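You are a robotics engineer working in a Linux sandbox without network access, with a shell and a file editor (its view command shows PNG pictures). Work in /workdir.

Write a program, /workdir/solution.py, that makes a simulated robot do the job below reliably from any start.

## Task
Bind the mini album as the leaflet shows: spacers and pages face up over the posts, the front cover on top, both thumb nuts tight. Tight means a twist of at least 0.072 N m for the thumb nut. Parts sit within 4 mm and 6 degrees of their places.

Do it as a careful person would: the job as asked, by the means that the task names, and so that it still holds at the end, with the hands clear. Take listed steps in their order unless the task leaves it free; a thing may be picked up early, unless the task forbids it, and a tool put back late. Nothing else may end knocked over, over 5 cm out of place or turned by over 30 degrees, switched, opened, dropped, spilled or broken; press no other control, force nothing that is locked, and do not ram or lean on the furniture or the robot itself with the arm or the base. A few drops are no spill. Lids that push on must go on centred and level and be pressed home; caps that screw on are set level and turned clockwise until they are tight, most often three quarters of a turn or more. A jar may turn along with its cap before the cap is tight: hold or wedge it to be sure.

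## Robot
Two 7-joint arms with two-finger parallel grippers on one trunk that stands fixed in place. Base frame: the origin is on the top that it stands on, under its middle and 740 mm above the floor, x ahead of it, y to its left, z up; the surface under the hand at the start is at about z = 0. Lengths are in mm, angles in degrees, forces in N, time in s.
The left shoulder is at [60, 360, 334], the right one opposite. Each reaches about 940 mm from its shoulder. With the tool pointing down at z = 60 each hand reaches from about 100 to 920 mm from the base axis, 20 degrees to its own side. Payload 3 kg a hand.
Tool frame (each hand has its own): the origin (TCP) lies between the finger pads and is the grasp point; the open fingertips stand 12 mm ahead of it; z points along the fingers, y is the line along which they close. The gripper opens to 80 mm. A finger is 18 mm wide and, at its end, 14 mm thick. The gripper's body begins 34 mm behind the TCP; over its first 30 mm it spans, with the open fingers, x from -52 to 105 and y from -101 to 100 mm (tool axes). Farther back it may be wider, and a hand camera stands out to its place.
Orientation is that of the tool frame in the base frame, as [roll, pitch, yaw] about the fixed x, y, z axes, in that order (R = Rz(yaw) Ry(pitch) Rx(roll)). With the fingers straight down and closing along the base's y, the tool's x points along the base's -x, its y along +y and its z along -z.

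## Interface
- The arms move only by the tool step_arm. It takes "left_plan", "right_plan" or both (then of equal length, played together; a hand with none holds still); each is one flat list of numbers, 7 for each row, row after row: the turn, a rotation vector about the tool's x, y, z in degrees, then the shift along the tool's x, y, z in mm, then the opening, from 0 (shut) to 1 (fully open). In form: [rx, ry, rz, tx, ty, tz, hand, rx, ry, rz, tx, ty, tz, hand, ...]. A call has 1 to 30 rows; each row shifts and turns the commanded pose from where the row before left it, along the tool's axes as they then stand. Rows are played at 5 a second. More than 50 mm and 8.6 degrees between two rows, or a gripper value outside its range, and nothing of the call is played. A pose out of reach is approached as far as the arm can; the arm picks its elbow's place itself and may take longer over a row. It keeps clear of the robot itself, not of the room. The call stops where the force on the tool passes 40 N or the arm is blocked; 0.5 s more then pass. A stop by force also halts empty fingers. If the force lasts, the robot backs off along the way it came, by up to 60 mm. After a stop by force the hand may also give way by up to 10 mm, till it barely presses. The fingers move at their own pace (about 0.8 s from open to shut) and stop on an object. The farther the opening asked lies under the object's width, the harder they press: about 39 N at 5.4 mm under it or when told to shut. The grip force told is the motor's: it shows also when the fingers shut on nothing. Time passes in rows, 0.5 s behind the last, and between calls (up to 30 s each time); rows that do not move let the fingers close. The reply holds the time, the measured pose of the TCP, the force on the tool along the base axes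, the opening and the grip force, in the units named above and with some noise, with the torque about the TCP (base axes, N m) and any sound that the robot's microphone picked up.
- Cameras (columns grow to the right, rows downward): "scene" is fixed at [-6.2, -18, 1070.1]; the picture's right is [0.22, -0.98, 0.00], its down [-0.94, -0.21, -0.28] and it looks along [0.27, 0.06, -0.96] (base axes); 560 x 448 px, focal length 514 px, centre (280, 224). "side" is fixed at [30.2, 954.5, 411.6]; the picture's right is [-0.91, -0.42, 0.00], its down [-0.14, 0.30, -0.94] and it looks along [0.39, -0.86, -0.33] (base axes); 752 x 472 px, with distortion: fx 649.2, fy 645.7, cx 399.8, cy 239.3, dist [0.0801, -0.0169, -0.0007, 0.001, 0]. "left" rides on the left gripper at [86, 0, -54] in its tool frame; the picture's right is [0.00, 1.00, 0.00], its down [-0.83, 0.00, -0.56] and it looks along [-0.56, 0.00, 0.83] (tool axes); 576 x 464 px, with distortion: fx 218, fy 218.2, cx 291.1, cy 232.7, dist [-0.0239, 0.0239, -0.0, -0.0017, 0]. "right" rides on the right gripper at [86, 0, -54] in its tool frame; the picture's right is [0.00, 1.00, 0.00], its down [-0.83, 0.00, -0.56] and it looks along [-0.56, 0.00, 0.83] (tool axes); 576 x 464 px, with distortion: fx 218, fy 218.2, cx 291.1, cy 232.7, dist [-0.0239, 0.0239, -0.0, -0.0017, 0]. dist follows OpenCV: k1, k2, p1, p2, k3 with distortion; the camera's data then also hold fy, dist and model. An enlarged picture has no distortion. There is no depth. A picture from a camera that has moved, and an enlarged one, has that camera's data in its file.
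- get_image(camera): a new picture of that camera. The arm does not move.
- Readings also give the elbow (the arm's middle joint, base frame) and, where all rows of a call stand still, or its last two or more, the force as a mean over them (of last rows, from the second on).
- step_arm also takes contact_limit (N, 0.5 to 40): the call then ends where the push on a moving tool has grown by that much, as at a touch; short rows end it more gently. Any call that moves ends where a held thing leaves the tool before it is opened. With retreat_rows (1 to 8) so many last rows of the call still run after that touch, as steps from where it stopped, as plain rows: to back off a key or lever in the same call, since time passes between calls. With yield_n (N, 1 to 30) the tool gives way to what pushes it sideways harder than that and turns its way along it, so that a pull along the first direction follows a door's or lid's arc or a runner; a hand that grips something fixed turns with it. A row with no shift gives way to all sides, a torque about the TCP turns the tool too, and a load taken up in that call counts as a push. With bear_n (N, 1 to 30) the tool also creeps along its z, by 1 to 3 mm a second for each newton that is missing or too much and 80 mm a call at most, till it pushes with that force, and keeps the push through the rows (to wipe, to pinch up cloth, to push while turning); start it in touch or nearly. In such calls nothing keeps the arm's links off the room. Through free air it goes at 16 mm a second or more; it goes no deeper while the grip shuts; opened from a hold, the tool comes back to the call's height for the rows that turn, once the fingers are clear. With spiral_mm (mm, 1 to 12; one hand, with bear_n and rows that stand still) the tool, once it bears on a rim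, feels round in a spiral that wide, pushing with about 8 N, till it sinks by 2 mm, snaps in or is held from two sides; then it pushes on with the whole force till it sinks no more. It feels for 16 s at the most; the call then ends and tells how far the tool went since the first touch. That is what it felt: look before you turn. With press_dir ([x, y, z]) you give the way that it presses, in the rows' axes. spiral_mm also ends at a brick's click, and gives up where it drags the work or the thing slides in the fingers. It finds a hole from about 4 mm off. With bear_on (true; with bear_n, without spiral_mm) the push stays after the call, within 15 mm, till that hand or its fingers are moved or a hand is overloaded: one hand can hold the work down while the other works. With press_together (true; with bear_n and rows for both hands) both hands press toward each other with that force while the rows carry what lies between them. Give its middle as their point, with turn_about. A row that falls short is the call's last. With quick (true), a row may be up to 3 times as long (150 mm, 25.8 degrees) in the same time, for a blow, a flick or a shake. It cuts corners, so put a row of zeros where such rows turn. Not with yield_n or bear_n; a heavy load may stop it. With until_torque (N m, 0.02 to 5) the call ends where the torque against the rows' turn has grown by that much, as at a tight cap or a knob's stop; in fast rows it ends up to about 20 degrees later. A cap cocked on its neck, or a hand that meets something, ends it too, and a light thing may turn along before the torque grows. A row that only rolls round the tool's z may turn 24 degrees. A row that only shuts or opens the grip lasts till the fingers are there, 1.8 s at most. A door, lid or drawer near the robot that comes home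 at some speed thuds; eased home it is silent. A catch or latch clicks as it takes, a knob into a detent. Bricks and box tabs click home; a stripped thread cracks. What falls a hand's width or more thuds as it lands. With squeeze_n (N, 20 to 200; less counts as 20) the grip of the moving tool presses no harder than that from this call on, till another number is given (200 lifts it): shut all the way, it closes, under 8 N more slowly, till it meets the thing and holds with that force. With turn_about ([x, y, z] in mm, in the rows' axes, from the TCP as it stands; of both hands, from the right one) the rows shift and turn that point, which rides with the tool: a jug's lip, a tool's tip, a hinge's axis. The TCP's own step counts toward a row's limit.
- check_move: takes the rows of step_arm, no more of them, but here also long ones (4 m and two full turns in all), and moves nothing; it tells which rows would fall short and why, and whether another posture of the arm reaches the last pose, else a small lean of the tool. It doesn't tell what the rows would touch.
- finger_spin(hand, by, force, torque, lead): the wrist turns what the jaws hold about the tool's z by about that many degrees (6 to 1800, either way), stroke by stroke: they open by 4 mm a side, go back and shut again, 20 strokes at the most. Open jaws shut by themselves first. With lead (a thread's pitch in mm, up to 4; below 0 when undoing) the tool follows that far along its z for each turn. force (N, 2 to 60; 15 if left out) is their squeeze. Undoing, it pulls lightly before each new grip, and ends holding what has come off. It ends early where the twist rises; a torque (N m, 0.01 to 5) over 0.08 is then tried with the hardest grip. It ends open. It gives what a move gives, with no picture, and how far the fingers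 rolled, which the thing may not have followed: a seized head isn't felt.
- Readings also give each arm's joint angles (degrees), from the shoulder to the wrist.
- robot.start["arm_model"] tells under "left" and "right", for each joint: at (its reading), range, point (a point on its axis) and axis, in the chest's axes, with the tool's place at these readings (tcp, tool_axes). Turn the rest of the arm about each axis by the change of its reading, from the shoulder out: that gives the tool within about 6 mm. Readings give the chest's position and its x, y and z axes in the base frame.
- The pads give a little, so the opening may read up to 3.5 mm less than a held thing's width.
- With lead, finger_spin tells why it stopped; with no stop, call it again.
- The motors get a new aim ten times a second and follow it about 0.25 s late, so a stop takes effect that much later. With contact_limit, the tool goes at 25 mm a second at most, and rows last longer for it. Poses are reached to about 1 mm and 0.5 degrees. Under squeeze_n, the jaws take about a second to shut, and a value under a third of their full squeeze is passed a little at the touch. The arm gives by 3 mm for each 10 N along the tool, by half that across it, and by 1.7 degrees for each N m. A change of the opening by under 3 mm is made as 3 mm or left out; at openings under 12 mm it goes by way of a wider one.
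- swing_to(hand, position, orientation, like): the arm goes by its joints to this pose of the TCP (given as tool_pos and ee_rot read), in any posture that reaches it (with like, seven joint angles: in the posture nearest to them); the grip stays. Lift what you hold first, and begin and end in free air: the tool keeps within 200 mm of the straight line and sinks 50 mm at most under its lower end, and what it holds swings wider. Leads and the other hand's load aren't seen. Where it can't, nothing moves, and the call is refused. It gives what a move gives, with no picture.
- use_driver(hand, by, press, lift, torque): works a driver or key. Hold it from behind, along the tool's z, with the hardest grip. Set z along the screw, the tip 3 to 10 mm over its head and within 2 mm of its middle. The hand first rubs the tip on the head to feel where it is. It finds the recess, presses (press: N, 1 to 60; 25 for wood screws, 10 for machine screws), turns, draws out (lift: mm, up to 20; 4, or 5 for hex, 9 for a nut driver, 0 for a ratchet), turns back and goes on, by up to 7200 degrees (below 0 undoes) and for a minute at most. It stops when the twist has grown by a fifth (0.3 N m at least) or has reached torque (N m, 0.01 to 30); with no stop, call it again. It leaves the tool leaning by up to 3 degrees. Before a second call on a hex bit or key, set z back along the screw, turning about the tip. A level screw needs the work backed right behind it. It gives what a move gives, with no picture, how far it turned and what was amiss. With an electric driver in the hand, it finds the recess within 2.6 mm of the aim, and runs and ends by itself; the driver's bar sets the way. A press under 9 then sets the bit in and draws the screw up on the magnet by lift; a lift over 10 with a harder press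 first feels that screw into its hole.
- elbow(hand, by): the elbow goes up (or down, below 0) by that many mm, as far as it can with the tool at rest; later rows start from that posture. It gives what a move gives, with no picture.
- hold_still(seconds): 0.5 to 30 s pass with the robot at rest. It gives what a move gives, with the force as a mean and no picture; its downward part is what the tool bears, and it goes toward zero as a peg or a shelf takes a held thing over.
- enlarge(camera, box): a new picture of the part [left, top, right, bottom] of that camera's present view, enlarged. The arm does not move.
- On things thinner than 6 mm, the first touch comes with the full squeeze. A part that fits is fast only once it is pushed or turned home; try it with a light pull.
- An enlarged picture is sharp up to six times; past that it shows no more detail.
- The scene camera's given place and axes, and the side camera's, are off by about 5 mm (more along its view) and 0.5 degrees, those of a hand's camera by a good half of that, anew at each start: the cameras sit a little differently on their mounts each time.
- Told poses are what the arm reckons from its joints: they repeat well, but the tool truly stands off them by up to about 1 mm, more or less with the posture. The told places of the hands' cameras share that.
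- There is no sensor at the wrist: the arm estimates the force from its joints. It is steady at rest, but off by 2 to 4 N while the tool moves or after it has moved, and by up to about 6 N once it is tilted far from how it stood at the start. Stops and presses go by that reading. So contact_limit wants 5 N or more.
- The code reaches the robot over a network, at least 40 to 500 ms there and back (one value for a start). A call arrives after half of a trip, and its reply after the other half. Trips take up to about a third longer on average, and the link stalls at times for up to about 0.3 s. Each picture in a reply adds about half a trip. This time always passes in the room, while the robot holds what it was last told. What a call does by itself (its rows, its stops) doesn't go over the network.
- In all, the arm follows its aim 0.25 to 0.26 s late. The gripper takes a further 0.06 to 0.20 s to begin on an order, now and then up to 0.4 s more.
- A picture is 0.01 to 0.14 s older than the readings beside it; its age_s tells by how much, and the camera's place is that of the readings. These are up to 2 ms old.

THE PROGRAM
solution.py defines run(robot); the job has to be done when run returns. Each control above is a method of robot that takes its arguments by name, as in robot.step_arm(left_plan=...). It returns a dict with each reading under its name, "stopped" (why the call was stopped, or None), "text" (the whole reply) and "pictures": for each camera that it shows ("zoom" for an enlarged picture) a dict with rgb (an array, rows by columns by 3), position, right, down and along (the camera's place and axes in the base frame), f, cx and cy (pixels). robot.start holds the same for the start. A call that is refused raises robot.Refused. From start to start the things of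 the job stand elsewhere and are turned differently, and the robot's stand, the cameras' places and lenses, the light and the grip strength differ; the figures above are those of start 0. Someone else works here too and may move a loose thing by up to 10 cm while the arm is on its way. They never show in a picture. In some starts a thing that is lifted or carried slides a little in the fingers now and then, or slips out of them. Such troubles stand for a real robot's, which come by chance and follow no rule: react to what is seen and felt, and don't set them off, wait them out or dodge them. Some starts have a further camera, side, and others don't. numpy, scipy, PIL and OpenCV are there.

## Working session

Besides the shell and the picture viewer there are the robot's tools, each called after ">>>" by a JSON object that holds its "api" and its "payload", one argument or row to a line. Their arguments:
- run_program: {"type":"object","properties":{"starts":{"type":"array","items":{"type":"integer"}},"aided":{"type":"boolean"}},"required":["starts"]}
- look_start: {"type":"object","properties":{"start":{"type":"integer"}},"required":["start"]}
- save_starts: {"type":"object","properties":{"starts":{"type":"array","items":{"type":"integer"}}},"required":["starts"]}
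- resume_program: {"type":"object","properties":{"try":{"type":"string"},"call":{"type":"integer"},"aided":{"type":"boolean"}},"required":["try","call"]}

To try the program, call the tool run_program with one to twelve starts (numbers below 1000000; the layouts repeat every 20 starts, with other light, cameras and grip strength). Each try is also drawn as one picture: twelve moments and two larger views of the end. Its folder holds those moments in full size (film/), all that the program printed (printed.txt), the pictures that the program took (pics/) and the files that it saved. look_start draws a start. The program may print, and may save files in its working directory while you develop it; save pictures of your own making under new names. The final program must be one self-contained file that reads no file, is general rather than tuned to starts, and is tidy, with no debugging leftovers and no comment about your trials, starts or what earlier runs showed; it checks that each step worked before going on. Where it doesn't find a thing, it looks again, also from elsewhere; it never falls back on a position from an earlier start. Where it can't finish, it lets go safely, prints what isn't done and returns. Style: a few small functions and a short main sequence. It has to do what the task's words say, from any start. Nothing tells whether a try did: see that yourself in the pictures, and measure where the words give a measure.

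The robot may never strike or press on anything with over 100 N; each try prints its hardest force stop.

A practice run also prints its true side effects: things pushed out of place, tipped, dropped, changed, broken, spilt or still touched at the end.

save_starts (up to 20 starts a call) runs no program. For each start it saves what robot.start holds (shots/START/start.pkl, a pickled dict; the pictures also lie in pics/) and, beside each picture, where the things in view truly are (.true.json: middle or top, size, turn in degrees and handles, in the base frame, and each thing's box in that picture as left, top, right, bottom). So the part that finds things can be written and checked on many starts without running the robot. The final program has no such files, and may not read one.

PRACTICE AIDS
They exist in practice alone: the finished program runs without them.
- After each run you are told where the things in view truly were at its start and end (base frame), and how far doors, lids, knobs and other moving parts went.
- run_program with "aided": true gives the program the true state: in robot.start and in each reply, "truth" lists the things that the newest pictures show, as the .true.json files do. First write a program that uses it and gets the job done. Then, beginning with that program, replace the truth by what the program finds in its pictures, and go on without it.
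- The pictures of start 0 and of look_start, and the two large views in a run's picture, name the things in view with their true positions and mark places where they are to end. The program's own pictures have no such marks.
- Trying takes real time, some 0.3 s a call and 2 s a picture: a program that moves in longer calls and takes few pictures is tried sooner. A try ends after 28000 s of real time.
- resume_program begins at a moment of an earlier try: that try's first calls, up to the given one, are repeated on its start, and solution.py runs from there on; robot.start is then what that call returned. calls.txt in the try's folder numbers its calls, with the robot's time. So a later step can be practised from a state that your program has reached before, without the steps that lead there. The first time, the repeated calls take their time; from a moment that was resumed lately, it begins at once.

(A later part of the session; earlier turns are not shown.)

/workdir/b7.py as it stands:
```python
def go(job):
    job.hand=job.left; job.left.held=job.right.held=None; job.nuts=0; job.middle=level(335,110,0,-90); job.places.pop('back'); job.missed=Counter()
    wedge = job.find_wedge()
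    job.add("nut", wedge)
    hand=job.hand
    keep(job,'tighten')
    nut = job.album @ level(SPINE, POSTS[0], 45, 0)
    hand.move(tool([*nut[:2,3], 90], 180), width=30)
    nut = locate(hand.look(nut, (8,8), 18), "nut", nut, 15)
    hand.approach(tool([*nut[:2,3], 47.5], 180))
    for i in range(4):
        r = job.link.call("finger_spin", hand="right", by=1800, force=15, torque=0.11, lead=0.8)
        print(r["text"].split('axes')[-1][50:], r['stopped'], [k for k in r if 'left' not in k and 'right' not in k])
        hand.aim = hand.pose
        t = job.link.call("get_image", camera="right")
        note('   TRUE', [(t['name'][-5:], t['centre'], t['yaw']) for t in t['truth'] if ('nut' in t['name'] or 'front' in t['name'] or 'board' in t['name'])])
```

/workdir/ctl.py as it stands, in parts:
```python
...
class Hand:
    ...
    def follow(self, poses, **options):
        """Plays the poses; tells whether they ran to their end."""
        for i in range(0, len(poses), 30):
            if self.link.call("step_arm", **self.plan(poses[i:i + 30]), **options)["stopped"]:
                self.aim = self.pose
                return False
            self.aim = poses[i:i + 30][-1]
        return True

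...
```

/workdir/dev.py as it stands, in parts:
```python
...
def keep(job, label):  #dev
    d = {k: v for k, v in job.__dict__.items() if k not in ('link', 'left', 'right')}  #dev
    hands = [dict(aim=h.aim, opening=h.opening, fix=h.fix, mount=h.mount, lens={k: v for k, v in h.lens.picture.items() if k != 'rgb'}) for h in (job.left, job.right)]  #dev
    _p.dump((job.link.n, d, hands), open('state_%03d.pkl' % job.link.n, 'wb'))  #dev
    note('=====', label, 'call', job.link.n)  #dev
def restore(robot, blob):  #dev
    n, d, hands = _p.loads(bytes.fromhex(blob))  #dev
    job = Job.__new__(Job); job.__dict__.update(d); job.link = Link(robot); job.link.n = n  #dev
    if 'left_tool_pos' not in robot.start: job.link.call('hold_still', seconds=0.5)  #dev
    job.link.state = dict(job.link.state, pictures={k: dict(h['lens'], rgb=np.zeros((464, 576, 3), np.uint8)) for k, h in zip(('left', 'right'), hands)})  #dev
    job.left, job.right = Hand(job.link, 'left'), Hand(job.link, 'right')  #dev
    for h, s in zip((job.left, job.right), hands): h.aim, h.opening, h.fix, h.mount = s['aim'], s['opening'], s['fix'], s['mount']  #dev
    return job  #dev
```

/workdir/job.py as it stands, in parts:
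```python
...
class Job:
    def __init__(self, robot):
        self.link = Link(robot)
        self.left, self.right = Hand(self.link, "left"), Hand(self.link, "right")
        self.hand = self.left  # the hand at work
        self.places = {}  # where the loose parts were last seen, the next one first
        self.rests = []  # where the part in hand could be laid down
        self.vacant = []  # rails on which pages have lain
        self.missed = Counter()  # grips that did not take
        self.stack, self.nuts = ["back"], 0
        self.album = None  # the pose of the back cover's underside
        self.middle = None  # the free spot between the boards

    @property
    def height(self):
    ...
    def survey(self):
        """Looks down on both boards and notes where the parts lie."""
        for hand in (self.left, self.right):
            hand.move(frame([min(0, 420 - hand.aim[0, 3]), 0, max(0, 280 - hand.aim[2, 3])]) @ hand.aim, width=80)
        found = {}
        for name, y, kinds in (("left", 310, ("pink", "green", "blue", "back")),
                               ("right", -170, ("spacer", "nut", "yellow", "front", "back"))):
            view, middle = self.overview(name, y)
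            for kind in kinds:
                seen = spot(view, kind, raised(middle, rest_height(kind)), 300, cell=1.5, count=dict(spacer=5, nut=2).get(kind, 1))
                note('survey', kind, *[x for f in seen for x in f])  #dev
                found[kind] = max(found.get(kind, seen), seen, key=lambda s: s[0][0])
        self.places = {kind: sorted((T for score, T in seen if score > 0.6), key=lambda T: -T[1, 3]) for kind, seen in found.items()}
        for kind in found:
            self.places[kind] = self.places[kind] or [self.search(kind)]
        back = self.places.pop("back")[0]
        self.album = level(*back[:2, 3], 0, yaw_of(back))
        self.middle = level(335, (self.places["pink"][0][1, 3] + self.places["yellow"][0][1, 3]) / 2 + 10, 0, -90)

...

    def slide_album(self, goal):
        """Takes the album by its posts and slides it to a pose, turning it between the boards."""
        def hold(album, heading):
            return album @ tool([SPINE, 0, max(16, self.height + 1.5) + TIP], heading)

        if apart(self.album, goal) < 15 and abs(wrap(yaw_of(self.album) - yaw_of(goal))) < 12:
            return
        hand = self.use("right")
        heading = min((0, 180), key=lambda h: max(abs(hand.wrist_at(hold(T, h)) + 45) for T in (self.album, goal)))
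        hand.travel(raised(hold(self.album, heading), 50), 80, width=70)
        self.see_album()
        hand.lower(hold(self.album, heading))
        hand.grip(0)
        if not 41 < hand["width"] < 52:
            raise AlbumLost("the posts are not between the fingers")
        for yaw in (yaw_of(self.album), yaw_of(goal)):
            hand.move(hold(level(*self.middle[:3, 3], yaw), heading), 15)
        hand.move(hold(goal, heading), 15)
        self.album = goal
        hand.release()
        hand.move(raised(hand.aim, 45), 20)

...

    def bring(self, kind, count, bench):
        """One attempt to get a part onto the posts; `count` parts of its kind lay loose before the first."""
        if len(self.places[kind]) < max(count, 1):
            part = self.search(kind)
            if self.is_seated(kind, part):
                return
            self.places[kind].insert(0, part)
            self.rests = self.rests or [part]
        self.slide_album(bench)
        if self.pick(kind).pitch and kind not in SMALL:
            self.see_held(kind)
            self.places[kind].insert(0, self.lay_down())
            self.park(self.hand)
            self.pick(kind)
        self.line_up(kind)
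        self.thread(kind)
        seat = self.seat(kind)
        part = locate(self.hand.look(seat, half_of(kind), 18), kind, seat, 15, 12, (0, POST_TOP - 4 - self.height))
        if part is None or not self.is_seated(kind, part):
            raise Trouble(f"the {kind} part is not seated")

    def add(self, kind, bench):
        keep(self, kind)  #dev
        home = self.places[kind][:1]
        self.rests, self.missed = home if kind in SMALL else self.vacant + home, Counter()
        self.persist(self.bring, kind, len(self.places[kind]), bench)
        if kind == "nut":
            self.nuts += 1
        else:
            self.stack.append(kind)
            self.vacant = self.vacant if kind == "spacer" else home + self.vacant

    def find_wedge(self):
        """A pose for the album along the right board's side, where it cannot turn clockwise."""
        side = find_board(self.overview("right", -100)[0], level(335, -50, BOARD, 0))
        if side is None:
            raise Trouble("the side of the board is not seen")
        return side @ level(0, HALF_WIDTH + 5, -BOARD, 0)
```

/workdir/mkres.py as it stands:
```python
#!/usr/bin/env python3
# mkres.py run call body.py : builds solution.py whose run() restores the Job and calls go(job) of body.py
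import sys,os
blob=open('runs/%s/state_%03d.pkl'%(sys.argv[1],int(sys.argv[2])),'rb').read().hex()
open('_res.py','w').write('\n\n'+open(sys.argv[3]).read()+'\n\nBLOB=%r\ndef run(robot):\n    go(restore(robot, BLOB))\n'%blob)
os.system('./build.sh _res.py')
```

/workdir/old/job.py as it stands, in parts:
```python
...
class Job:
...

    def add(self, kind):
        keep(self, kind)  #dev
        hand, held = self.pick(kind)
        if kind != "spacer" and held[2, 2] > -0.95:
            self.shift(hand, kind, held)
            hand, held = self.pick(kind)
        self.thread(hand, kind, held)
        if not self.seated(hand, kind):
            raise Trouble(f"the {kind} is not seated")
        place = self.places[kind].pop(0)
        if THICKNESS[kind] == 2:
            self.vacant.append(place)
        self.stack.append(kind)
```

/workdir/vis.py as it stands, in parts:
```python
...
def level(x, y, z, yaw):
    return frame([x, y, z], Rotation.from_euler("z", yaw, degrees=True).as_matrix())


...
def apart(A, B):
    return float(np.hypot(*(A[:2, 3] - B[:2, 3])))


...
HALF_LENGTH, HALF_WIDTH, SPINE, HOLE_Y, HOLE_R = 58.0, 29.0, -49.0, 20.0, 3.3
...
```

>>> {"api": "resume_program", "payload": {
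  "try": "021_start5",
  "call": 284,
  "aided": true
}}

```text
start 5: the program crashed; ended at 661 s after 6 calls; force stops 0; side effects: none; picture: runs/026_start5/film.png
truly, at the start (base frame, mm): album back cover middle [332.0, 113.0, 18.0], turned 77.0 degrees; spacer strip middle [189.0, -83.0, 16.0], turned -89.0 degrees; pink album page middle [306.0, 357.0, 17.0], turned -94.0 degrees; spacer strip middle [191.0, -133.0, 16.0], turned -89.0 degrees; yellow album page middle [291.0, -145.0, 17.0], turned -89.0 degrees; spacer strip middle [192.0, -183.0, 16.0], turned -89.0 degrees; green album page middle [410.0, 425.0, 17.0], turned -94.0 degrees; spacer strip middle [193.0, -233.0, 16.0], turned -89.0 degrees; blue album page middle [209.0, 408.0, 17.0], turned -94.0 degrees; spacer strip middle [194.0, -283.0, 16.0], turned -89.0 degrees; album front cover middle [391.0, -158.0, 16.0], turned -89.0 degrees; thumb nut middle [294.0, -271.0, 12.0], turned 91.0 degrees; thumb nut middle [371.0, -284.0, 12.0], turned -79.0 degrees; mini album leaflet middle [591.0, 93.0, 133.0], turned -89.0 degrees
truly, at the end (base frame, mm): album back cover middle [328.0, 113.0, 18.0], turned -90.0 degrees; spacer strip middle [328.0, 162.0, 4.0], turned -90.0 degrees; pink album page middle [327.0, 109.0, 8.0], turned -90.0 degrees; spacer strip middle [327.0, 162.0, 9.0], turned -90.0 degrees; yellow album page middle [327.0, 109.0, 13.0], turned -90.0 degrees; spacer strip middle [327.0, 162.0, 14.0], turned -90.0 degrees; green album page middle [328.0, 110.0, 18.0], turned -90.0 degrees; spacer strip middle [328.0, 163.0, 19.0], turned -89.0 degrees; blue album page middle [328.0, 109.0, 23.0], turned -90.0 degrees; spacer strip middle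 [327.0, 163.0, 24.0], turned -90.0 degrees; album front cover middle [328.0, 114.0, 27.0], turned -90.0 degrees; thumb nut middle [294.0, -271.0, 12.0], turned 91.0 degrees; thumb nut middle [371.0, -284.0, 12.0], turned -79.0 degrees; mini album parts board middle [292.0, -191.0, 7.0], turned -89.0 degrees; mini album leaflet middle [591.0, 93.0, 133.0], turned -89.0 degrees; mini album parts board middle [309.0, 406.0, 7.0], turned -94.0 degrees
Traceback (most recent call last):
  File "solution.py", line 927, in run
    go(restore(robot, BLOB))
    ~~^^^^^^^^^^^^^^^^^^^^^^
  File "solution.py", line 910, in go
    job.add("nut", wedge)
    ~~~~~~~^^^^^^^^^^^^^^
  File "solution.py", line 889, in add
    keep(self, kind)  #dev
    ~~~~^^^^^^^^^^^^
  File "solution.py", line 336, in keep
    _p.dump((job.link.n, d, hands), open('state_%03d.pkl' % job.link.n, 'wb'))  #dev
    ~~~~~~~^^^^^^^^^^^^^^^^^^^^^^^^^^^^^^^^^^^^^^^^^^^^^^^^^^^^^^^^^^^^^^^^^^^
_pickle.PicklingError: Can't pickle <class '<run_path>.Hand'>: import of module '<run_path>' failed
```

```bash
cd /workdir && r=$(ls -t runs | head -1); grep -v -E "enlarge|get_image" runs/$r/log.txt | sed "s/step_arm //; s/{'by.*}//; s/; the commanded.*//" | cut -c1-260
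```

```text
#285 L  [327.6, 129.5, 119.6] [0.6, 1.6, -2.1] 70.10 0.00 -0.09 [10, -6, 33, 164, 9, 22, -56]
#286 L  [380.3, 341.3, 279.9] [-0.2, 0.6, 0.4] 70.10 0.10 -0.14 [-13, -40, 17, 162, 12, 58, -34]
#287 elbow L  [380.2, 341.4, 280.0] [-0.7, 1.4, 0.4] 70.10 0.10 -0.07 [-2, -38, 6, 162, 4, 56, -27] left hand out of reach, approached as far as the arm can: row 1
#288 L  [419.6, 500.4, 399.8] [-0.3, 1.0, -0.8] 70.10 0.00 -0.09 [-22, -31, 0, 139, 0, 72, -1]
#289 R  [419.2, -99.4, 228.8] [-1.1, 1.7, -1.0] 79.40 0.00 0.17 [13, 8, 16, 124, 14, 80, 23]
   board 0.30 [335.0 -51.0 6.0 y2.0 t0.0]
```

```bash
cd /workdir && python3 - <<'E'
s=open('dev.py').read()
s=s.replace("('link', 'left', 'right')}  #dev","('link', 'left', 'right', 'hand', 'missed')}; d['handname'] = job.hand.name  #dev")
s=s.replace("    return job  #dev","    job.hand = job.right if d.get('handname') == 'right' else job.left; job.missed = Counter()  #dev\n    return job  #dev")
open('dev.py','w').write(s)
s=open('job.py').read()
s=s.replace("        self.middle = None  # the free spot between the boards\n","        self.middle = None  # the free spot between the boards\n        self.bench = None  # where the album is to lie for the work in hand\n")
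s=s.replace("    def slide_album(self, goal):\n        \"\"\"Takes the album by its posts and slides it to a pose, turning it between the boards.\"\"\"","    def slide_album(self):\n        \"\"\"Takes the album by its posts and slides it to where it is to lie, turning it between the boards.\"\"\"")
s=s.replace("        if apart(self.album, goal) < 15","        goal = self.bench\n        if apart(self.album, goal) < 15")
s=s.replace("self.slide_album(bench)","self.slide_album()").replace(", count, bench)",", count)").replace("def add(self, kind, bench)","def add(self, kind)").replace("len(self.places[kind]), bench)","len(self.places[kind]))")
s=s.replace("        self.middle = level(335,","        self.bench = self.middle = level(335,")
s=s.replace('''        """A pose for the album along''','''        """Chooses a place for the album along''').replace("        return side @ level(0, HALF_WIDTH + 5","        self.bench = side @ level(0, HALF_WIDTH + 5")
open('job.py','w').write(s)
s=open('b7.py').read()
s=s.replace("wedge = job.find_wedge()","job.find_wedge()").replace('"nut", wedge','"nut"')
open('b7.py','w').write(s)
E
python3 mkres.py 021_start5 284 b7.py
```

```text
(no output)
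```

>>> {"api": "resume_program", "payload": {
  "try": "021_start5",
  "call": 284,
  "aided": true
}}

```text
start 5: the program crashed; ended at 847 s after 86 calls; force stops 3, the hardest at 44 N; side effects: album front is still touched; album nut0 is still touched; picture: runs/027_start5/film.png
truly, at the start (base frame, mm): album back cover middle [332.0, 113.0, 18.0], turned 77.0 degrees; spacer strip middle [189.0, -83.0, 16.0], turned -89.0 degrees; pink album page middle [306.0, 357.0, 17.0], turned -94.0 degrees; spacer strip middle [191.0, -133.0, 16.0], turned -89.0 degrees; yellow album page middle [291.0, -145.0, 17.0], turned -89.0 degrees; spacer strip middle [192.0, -183.0, 16.0], turned -89.0 degrees; green album page middle [410.0, 425.0, 17.0], turned -94.0 degrees; spacer strip middle [193.0, -233.0, 16.0], turned -89.0 degrees; blue album page middle [209.0, 408.0, 17.0], turned -94.0 degrees; spacer strip middle [194.0, -283.0, 16.0], turned -89.0 degrees; album front cover middle [391.0, -158.0, 16.0], turned -89.0 degrees; thumb nut middle [294.0, -271.0, 12.0], turned 91.0 degrees; thumb nut middle [371.0, -284.0, 12.0], turned -79.0 degrees; mini album leaflet middle [591.0, 93.0, 133.0], turned -89.0 degrees
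truly, at the end (base frame, mm): album back cover middle [324.0, -220.0, 31.0], turned 82.0 degrees; spacer strip middle [317.0, -268.0, 18.0], turned 81.0 degrees; pink album page middle [326.0, -216.0, 21.0], turned 81.0 degrees; spacer strip middle [318.0, -268.0, 23.0], turned 81.0 degrees; yellow album page middle [326.0, -216.0, 26.0], turned 81.0 degrees; spacer strip middle [318.0, -268.0, 28.0], turned 81.0 degrees; green album page middle [325.0, -216.0, 30.0], turned 81.0 degrees; spacer strip middle [318.0, -268.0, 33.0], turned 81.0 degrees; blue album page middle [326.0, -216.0, 35.0], turned 81.0 degrees; spacer strip middle [318.0, -268.0, 37.0], turned 81.0 degrees; album front cover middle [325.0, -220.0, 39.0], turned 81.0 degrees; thumb nut middle [297.0, -265.0, 53.0], turned 74.0 degrees; thumb nut middle [369.0, -451.0, 12.0], turned -80.0 degrees; mini album parts board middle [291.0, -359.0, 7.0], turned -91.0 degrees; mini album parts board middle [309.0, 406.0, 7.0], turned -94.0 degrees
Trying again: the nut part does not go onto the posts.
Trying again: the right hand cannot reach [ 301. -265.   45.].
Trying again: the right hand cannot reach [ 301. -265.   45.].
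Trying again: the right hand was stopped: stopped in row 4 (right hand): the force on the tool passed its limit at 44 N (the readings are from after the stop); the commanded pose is now the measured one.
Trying again: the album is not where it was.
Trying again: the right hand was stopped: stopped in row 3 (right hand): the force on the tool passed its limit at 40 N (the readings are from after the stop); the commanded pose is now the measured one.
Traceback (most recent call last):
  File "solution.py", line 930, in run
    go(restore(robot, BLOB))
    ~~^^^^^^^^^^^^^^^^^^^^^^
  File "solution.py", line 913, in go
    job.add("nut")
    ~~~~~~~^^^^^^^
  File "solution.py", line 895, in add
    self.persist(self.bring, kind, len(self.places[kind]))
    ~~~~~~~~~~~~^^^^^^^^^^^^^^^^^^^^^^^^^^^^^^^^^^^^^^^^^^
  File "solution.py", line 643, in persist
    raise trouble
  File "solution.py", line 637, in persist
    self.let_go()
    ~~~~~~~~~~~^^
  File "solution.py", line 623, in let_go
    self.lay_down()
    ~~~~~~~~~~~~~^^
  File "solution.py", line 822, in lay_down
    hand.travel(raised(goal, 25), 65)
    ~~~~~~~~~~~^^^^^^^^^^^^^^^^^^^^^^
  File "solution.py", line 514, in travel
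    self.move(down, 20)
    ~~~~~~~~~^^^^^^^^^^
  File "solution.py", line 458, in move
    self.must(self.follow(self.line(self.aim, goal, step) + [goal] * 3))
    ~~~~~~~~~^^^^^^^^^^^^^^^^^^^^^^^^^^^^^^^^^^^^^^^^^^^^^^^^^^^^^^^^^^^
  File "solution.py", line 452, in must
    raise Trouble(f"the {self.name} hand was stopped: {self.link.state['stopped']}")
<run_path>.Trouble: the right hand was stopped: stopped in row 2 (right hand): the force on the tool passed its limit at 40 N (the readings are from after the stop); the commanded pose is now the measured one
```

```bash
cd /workdir && r=$(ls -t runs | head -1); grep -v -E "enlarge|get_image" runs/$r/log.txt | sed "s/step_arm //; s/{'by.*}//; s/; the commanded.*//" | cut -c1-260 | tail -n +7
```

```text
===== nut call 290
#291 R  [323.0, 162.9, 91.5] [-2.1, 1.9, -1.5] 69.40 0.10 0.26 [34, 32, 29, 118, -26, 36, -11]
   locate front None score 1 agree 0.81 [328.6 112.7 28.5 y-89.6 t0.0]
  posts 0.83 [-0.9 0.1 0.0 y0.1 t0.0] album [328.8 113.6 -0.5 y-89.5 t0.0]
#293 R {'contact_limit': 7} [325.8, 162.6, 40.9] [0.5, 1.0, -1.0] 69.40 0.10 0.04 [37, 38, 25, 116, -30, 32, -8]
#294 R {'contact_limit': 7} [325.9, 162.5, 41.7] [0.3, 1.0, -1.1] 69.40 0.00 0.04 [37, 38, 25, 116, -29, 32, -8]
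#295 R {'squeeze_n': 25} [326.3, 162.9, 41.6] [-0.2, 0.1, -1.4] 43.40 24.00 0.12 [37, 38, 25, 116, -30, 32, -8]
#296 R  [332.7, 158.9, 41.6] [-2.2, 0.7, -0.9] 43.40 24.10 0.05 [36, 38, 25, 116, -29, 32, -9]
#297 R  [284.8, 108.3, 41.7] [0.2, 1.1, -2.1] 43.40 23.90 0.19 [19, 37, 41, 128, -49, 32, -84]
#298 R  [283.8, -18.8, 42.0] [-0.4, 1.3, -0.5] 43.40 24.20 0.12 [7, 25, 40, 149, -53, 20, -87]
#299 R {'squeeze_n': 25} [283.8, -18.7, 41.9] [-0.5, 1.6, -0.5] 56.40 0.20 0.13 [7, 25, 40, 149, -53, 20, -87]
#300 R  [284.1, -18.5, 87.0] [-1.4, 0.2, -0.5] 56.40 0.10 0.14 [-6, 16, 55, 152, -37, 23, -99]
#301 check_move R  every row is in reach
  grip Grip(hand='right', x=0, y=0, heading=180, pitch=35, width=15)
#302 R  [284.1, -18.4, 89.5] [-1.4, 0.9, -1.3] 56.40 0.00 0.12 [-7, 16, 56, 152, -36, 23, -99]
#303 R  [292.8, -150.4, 90.1] [-0.3, 0.8, -2.4] 56.40 0.10 0.02 [1, 0, 44, 161, -21, 36, -21]
#304 elbow R  [292.8, -150.4, 90.1] [-0.2, 0.8, -2.4] 56.40 0.00 0.03 [1, 0, 44, 161, -21, 36, -21] right hand out of reach, approached as far as the arm can: row 1
#305 R  [300.3, -265.4, 89.6] [-0.9, 1.5, -1.0] 32.50 0.00 0.22 [-12, 3, 28, 158, 9, 53, 8]
#306 R  [300.1, -265.9, 67.0] [-1.7, 2.2, -0.9] 32.50 0.00 0.28 [-12, 8, 27, 158, 7, 49, 10]
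   locate nut 0 score 0.97 agree 0.97 [294.4 -271.9 19.1 y-0.0 t0.0]
#308 R {'contact_limit': 7} [294.0, -272.2, 23.1] [-1.5, 2.0, -0.5] 32.50 0.00 0.32 [-14, 18, 26, 158, -1, 40, 14]
#309 R {'squeeze_n': 25} [294.0, -272.2, 23.0] [-1.4, 2.0, -0.4] 14.30 23.60 0.32 [-14, 18, 26, 158, -1, 40, 14]
#310 R  [294.5, -272.1, 62.8] [-1.0, 1.1, -0.9] 14.30 23.80 0.24 [-16, 9, 30, 159, 5, 48, 10]
#311 R  [303.8, -115.9, 70.2] [-0.6, 1.3, -0.6] 14.30 24.00 0.23 [-3, 18, 38, 146, 11, 49, 26]
#312 elbow R  [304.5, -115.3, 70.0] [-0.2, 1.5, -1.1] 14.30 24.00 0.13 [16, 15, 20, 146, 19, 51, 20] right hand out of reach, approached as far as the arm can: row 1
#313 R  [311.9, 1.5, 73.6] [-0.6, 2.4, -1.5] 14.30 23.50 0.16 [23, 25, 23, 131, 19, 53, 31]
   locate front 0 score 0.88 agree 0.64 [333.2 -17.8 33.6 y3.2 t9.2]
  posts 0.96 [0.1 0.9 0.0 y-0.3 t0.0] album [333.3 -17.1 1.0 y2.9 t0.0]
#315 R  [281.8, 0.1, 67.7] [-0.5, 0.0, -1.2] 14.30 23.80 0.21 [24, 23, 25, 135, 20, 50, 31]
   locate nut 0 score 0.94 agree 0.78 [281.1 -0.8 66.1 y3.3 t3.2]
  in hand change [-1.2 -1.1 2.3 y0.0 t3.2]
#317 R  [283.0, 1.4, 53.0] [0.3, 2.2, 1.6] 14.30 24.40 0.35 [24, 27, 24, 132, 21, 52, 30]
  approach miss [1.17, -0.17, 0.05]
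#318 R  [283.4, 1.4, 51.6] [-0.8, 1.4, 1.4] 14.30 24.30 0.20 [24, 28, 24, 132, 21, 52, 30]
  approach miss [0.77, -0.17, 1.45]
#319 R  [283.2, 1.5, 53.6] [-1.0, 2.2, -0.5] 14.30 24.00 0.27 [24, 27, 24, 132, 21, 52, 30]
  approach miss [0.97, -0.27, -0.55]
#320 R  [283.9, 1.0, 52.5] [-1.3, 1.8, 0.3] 14.30 24.10 0.30 [24, 27, 24, 132, 21, 52, 30]
  approach miss [0.27, 0.22, 0.55]
#321 R {'contact_limit': 7} [284.2, 1.1, 50.2] [-0.7, 2.8, 1.3] 14.30 24.40 0.34 [24, 28, 24, 132, 20, 52, 30] stopped in row 4 (right hand): the force on the tool changed by as much as was asked
  underside 35.65 32.00 False
#322 R {'bear_n': 8, 'spiral_mm': 3, 'press_dir': [-0.6197790317951402, -0.0027393807484353766, 0.7847715894068755]} [286.7, 1.1, 49.9] [-0.4, 3.1, 5.0] 14.30 23.90 0.14 [24, 28, 24, 132, 21, 51, 30] the right tool went since the first touch: [2.9, -0.2, -0.2]
  underside 35.34 32.00 True
#323 R {'bear_n': 8, 'spiral_mm': 3, 'press_dir': [-0.61977903179514, -0.0054787281183810805, 0.7847572460865102]} [289.7, 0.6, 49.8] [-0.4, 4.0, 6.7] 14.30 23.80 0.21 [24, 28, 24, 132, 20, 52, 30] the right tool went since the first touch: [2.8, -0.1, -0.2]
  underside 35.25 32.00 True
#324 R {'bear_n': 8, 'spiral_mm': 3, 'press_dir': [-0.61977903179514, -0.0027393807484353753, 0.7847715894068755]} [292.9, 1.0, 49.7] [-1.1, 3.5, 6.1] 14.30 24.30 0.21 [24, 28, 24, 131, 20, 52, 30] the right tool went since the first touch: [3.0, 0.4, -0.1]
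!!!!! the nut part does not go onto the posts
#325 check_move R  every row is in reach
#326 R  [293.2, -0.3, 62.2] [-0.4, 1.0, -2.3] 14.30 24.50 0.09 [23, 26, 24, 131, 20, 54, 30]
#327 R  [304.4, -266.0, 63.4] [-1.1, 2.8, -2.1] 14.30 23.70 0.27 [5, 10, 10, 155, 11, 52, 7]
#328 R  [305.9, -265.5, 49.1] [-3.5, 2.7, 22.7] 14.30 23.90 0.34 [5, 13, 10, 154, 10, 50, 7]
#329 R  [305.7, -265.6, 48.8] [4.5, 1.8, 33.0] 14.30 23.70 0.26 [5, 13, 10, 155, 11, 49, 6]
!!!!! the right hand cannot reach [ 301. -265.   45.]
#330 check_move R  every row is in reach
#331 R  [299.5, -265.6, 54.5] [-1.1, 1.6, -3.2] 14.30 23.90 0.07 [5, 12, 10, 156, 12, 50, 7]
#332 R  [305.5, -265.7, 65.0] [-0.5, 1.1, -0.8] 14.30 24.20 0.06 [5, 10, 10, 155, 12, 52, 7]
#333 R  [301.9, -265.3, 65.4] [-0.9, 2.1, -1.5] 14.30 23.70 0.14 [5, 10, 10, 156, 12, 52, 7]
#334 R  [301.0, -265.9, 48.8] [-4.8, 0.2, 16.9] 14.30 23.50 0.07 [5, 13, 10, 155, 12, 50, 7]
#335 R  [301.2, -265.7, 48.7] [-9.3, -5.1, 33.5] 14.30 24.00 0.06 [5, 13, 10, 155, 11, 49, 7]
!!!!! the right hand cannot reach [ 301. -265.   45.]
#336 check_move R  every row is in reach
#337 R  [300.7, -264.3, 56.5] [-1.7, 2.4, -2.0] 14.30 24.50 0.21 [5, 11, 10, 156, 12, 50, 7]
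#338 R  [301.2, -265.9, 65.5] [0.1, 1.7, -1.9] 14.30 23.80 0.20 [5, 10, 10, 156, 11, 52, 8]
#339 R  [301.0, -265.9, 65.9] [0.2, 1.8, -2.3] 14.30 24.30 0.17 [5, 10, 10, 156, 12, 52, 7]
#340 R  [300.4, -264.7, 55.4] [0.6, 1.2, -2.4] 14.60 24.00 0.10 [5, 12, 10, 155, 11, 51, 8] stops so far: 1, the hardest at 44 N stopped in row 4 (right hand): the force on the tool passed its limit at 44 N (the readings are from after the stop)
!!!!! the right hand was stopped: stopped in row 4 (right hand): the force on the tool passed its limit at 44 N (the readings are from after the stop)
#341 check_move R  every row is in reach
#342 R  [300.3, -264.6, 65.2] [0.0, 1.0, -2.6] 14.60 23.90 0.13 [5, 10, 10, 156, 11, 53, 8] stops so far: 1, the hardest at 44 N
#343 R  [301.2, -265.4, 65.4] [-0.6, 1.3, -3.4] 14.30 24.10 0.09 [5, 10, 10, 156, 12, 52, 7] stops so far: 1, the hardest at 44 N
#344 R  [301.4, -265.5, 48.5] [-3.3, 0.1, 12.1] 14.60 24.20 0.13 [5, 13, 10, 155, 12, 50, 6] stops so far: 1, the hardest at 44 N
#345 R {'contact_limit': 7} [301.7, -265.5, 48.6] [-0.6, 1.3, 1.6] 14.30 23.90 0.18 [5, 13, 10, 155, 12, 50, 6] stops so far: 1, the hardest at 44 N stopped in row 2 (right hand): the force on the tool changed by as much as was asked
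#346 R {'squeeze_n': 25} [301.8, -265.5, 48.8] [-0.9, 0.8, 0.8] 27.30 0.00 0.10 [5, 13, 10, 155, 12, 50, 6] stops so far: 1, the hardest at 44 N
#347 R  [301.1, -265.2, 93.8] [-1.0, 2.1, -0.8] 27.30 0.00 0.04 [5, 4, 10, 156, 12, 57, 7] stops so far: 1, the hardest at 44 N
#348 R  [301.1, -265.2, 93.8] [-0.9, 2.0, -0.7] 27.30 0.10 0.04 [5, 4, 10, 156, 12, 57, 7] stops so far: 1, the hardest at 44 N
#349 R  [301.2, -265.1, 100.1] [0.0, 2.8, -1.4] 27.30 0.00 0.15 [5, 3, 10, 156, 12, 58, 7] stops so far: 1, the hardest at 44 N
#350 R  [381.9, -264.9, 144.4] [-2.9, 2.5, 0.1] 79.70 0.10 0.17 [4, 2, 9, 146, 7, 64, 8] stops so far: 1, the hardest at 44 N
  candidate 0.73 [294.7 -269.5 18.0 y0.0 t0.0]
#352 R  [343.0, -269.5, 100.4] [-0.8, 0.8, -1.3] 79.70 0.10 0.09 [4, 5, 9, 152, 8, 57, 7] stops so far: 1, the hardest at 44 N
#353 R  [343.0, -269.4, 88.1] [-0.3, 1.3, -0.3] 79.70 0.10 0.23 [4, 8, 9, 151, 8, 55, 7] stops so far: 1, the hardest at 44 N
   locate nut None score 1 agree 0.96 [300.4 -266.2 40.2 y0.1 t12.3]
  seated [3.4 -267.0 -5.8 y-2.9 t12.3]
#355 check_move R  every row is in reach
  grip Grip(hand='right', x=0, y=0, heading=180, pitch=35, width=15)
#356 R  [342.9, -269.4, 89.8] [-0.1, 1.1, 0.4] 79.70 0.00 0.23 [4, 7, 9, 151, 8, 56, 7] stops so far: 1, the hardest at 44 N
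#357 R  [300.4, -266.8, 90.2] [0.6, 1.1, -1.4] 33.20 0.10 0.20 [2, 2, 10, 159, 20, 53, -9] stops so far: 1, the hardest at 44 N
   locate nut 0 score 0.94 agree 0.87 [300.7 -266.5 50.8 y-0.7 t7.9]
#359 R {'contact_limit': 7} [299.5, -266.1, 54.8] [-1.4, 0.9, -1.5] 33.20 0.10 0.25 [4, 8, 11, 161, 18, 41, -3] stops so far: 1, the hardest at 44 N
#360 R {'squeeze_n': 25} [299.5, -266.2, 55.1] [-1.2, 0.5, -0.5] 14.60 24.00 0.23 [5, 7, 11, 161, 18, 41, -2] stops so far: 1, the hardest at 44 N
#361 R  [299.7, -266.5, 94.7] [0.0, 1.6, -2.7] 14.60 24.00 0.34 [4, -2, 11, 162, 17, 49, -2] stops so far: 1, the hardest at 44 N
#362 R  [312.0, 1.3, 75.9] [-1.1, 0.8, -1.5] 14.60 24.30 0.19 [24, 24, 23, 131, 19, 53, 32] stops so far: 1, the hardest at 44 N
   locate front 0 score 0.27 agree 0.11 [335.1 -17.0 28.2 y4.2 t0.0]
!!!!! the album is not where it was
#364 check_move R  every row is in reach
#365 R  [298.7, -264.9, 64.6] [-0.3, 2.8, -0.6] 14.60 24.10 0.23 [6, 8, 10, 158, 12, 48, 9] stops so far: 1, the hardest at 44 N
#366 R  [299.4, -264.8, 57.0] [-1.5, 0.8, 0.9] 14.30 24.20 0.08 [7, 9, 10, 158, 12, 47, 9] stops so far: 2, the hardest at 44 N stopped in row 3 (right hand): the force on the tool passed its limit at 40 N (the readings are from after the stop)
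!!!!! the right hand was stopped: stopped in row 3 (right hand): the force on the tool passed its limit at 40 N (the readings are from after the stop)
#367 check_move R  every row is in reach
#368 R  [299.0, -264.6, 64.6] [-1.5, 0.3, -2.3] 14.30 23.70 0.12 [6, 8, 10, 158, 12, 48, 9] stops so far: 2, the hardest at 44 N
#369 R  [299.0, -264.8, 64.8] [-0.8, 1.1, -2.1] 14.30 24.60 0.13 [6, 8, 10, 158, 12, 48, 8] stops so far: 2, the hardest at 44 N
#370 R  [298.6, -265.1, 56.8] [0.1, 1.8, -2.1] 14.30 23.80 0.16 [6, 9, 10, 158, 12, 47, 8] stops so far: 3, the hardest at 44 N stopped in row 2 (right hand): the force on the tool passed its limit at 40 N (the readings are from after the stop)
```

```bash
cd /workdir; ls; cat build.sh; wc -l *.py
```

```text
_res.py
b1.py
b2.py
b3.py
b4.py
b5.py
b6.py
b7.py
base.py
build.sh
col.py
ctl.py
dev.py
head.py
job.py
lg.sh
main.py
mkres.py
mont.py
old
pics
runs
shots
solution.py
start0
t1.py
t2.py
t3.py
t4.py
t5.py
t6.py
t7.py
tr.py
v
vis.py
vt.py
#!/bin/bash
# build.sh [main file]  -> dev solution ;  build.sh final -> stripped
cd /workdir
if [ "$1" = final ]; then cat head.py vis.py ctl.py job.py main.py | grep -v '#dev$' > solution.py
else cat head.py vis.py dev.py ctl.py job.py ${1:-main.py} > solution.py; fi
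python3 -c "import ast;ast.parse(open('solution.py').read())"
    23 _res.py
    27 b1.py
    17 b2.py
    12 b3.py
     7 b4.py
    31 b5.py
    20 b6.py
    16 b7.py
    67 base.py
    29 col.py
   190 ctl.py
    31 dev.py
     0 head.py
   371 job.py
    15 main.py
     6 mkres.py
    11 mont.py
   930 solution.py
    22 t1.py
    26 t2.py
    13 t3.py
    17 t4.py
    22 t5.py
    22 t6.py
     7 t7.py
    18 tr.py
   315 vis.py
    13 vt.py
  2278 total
```

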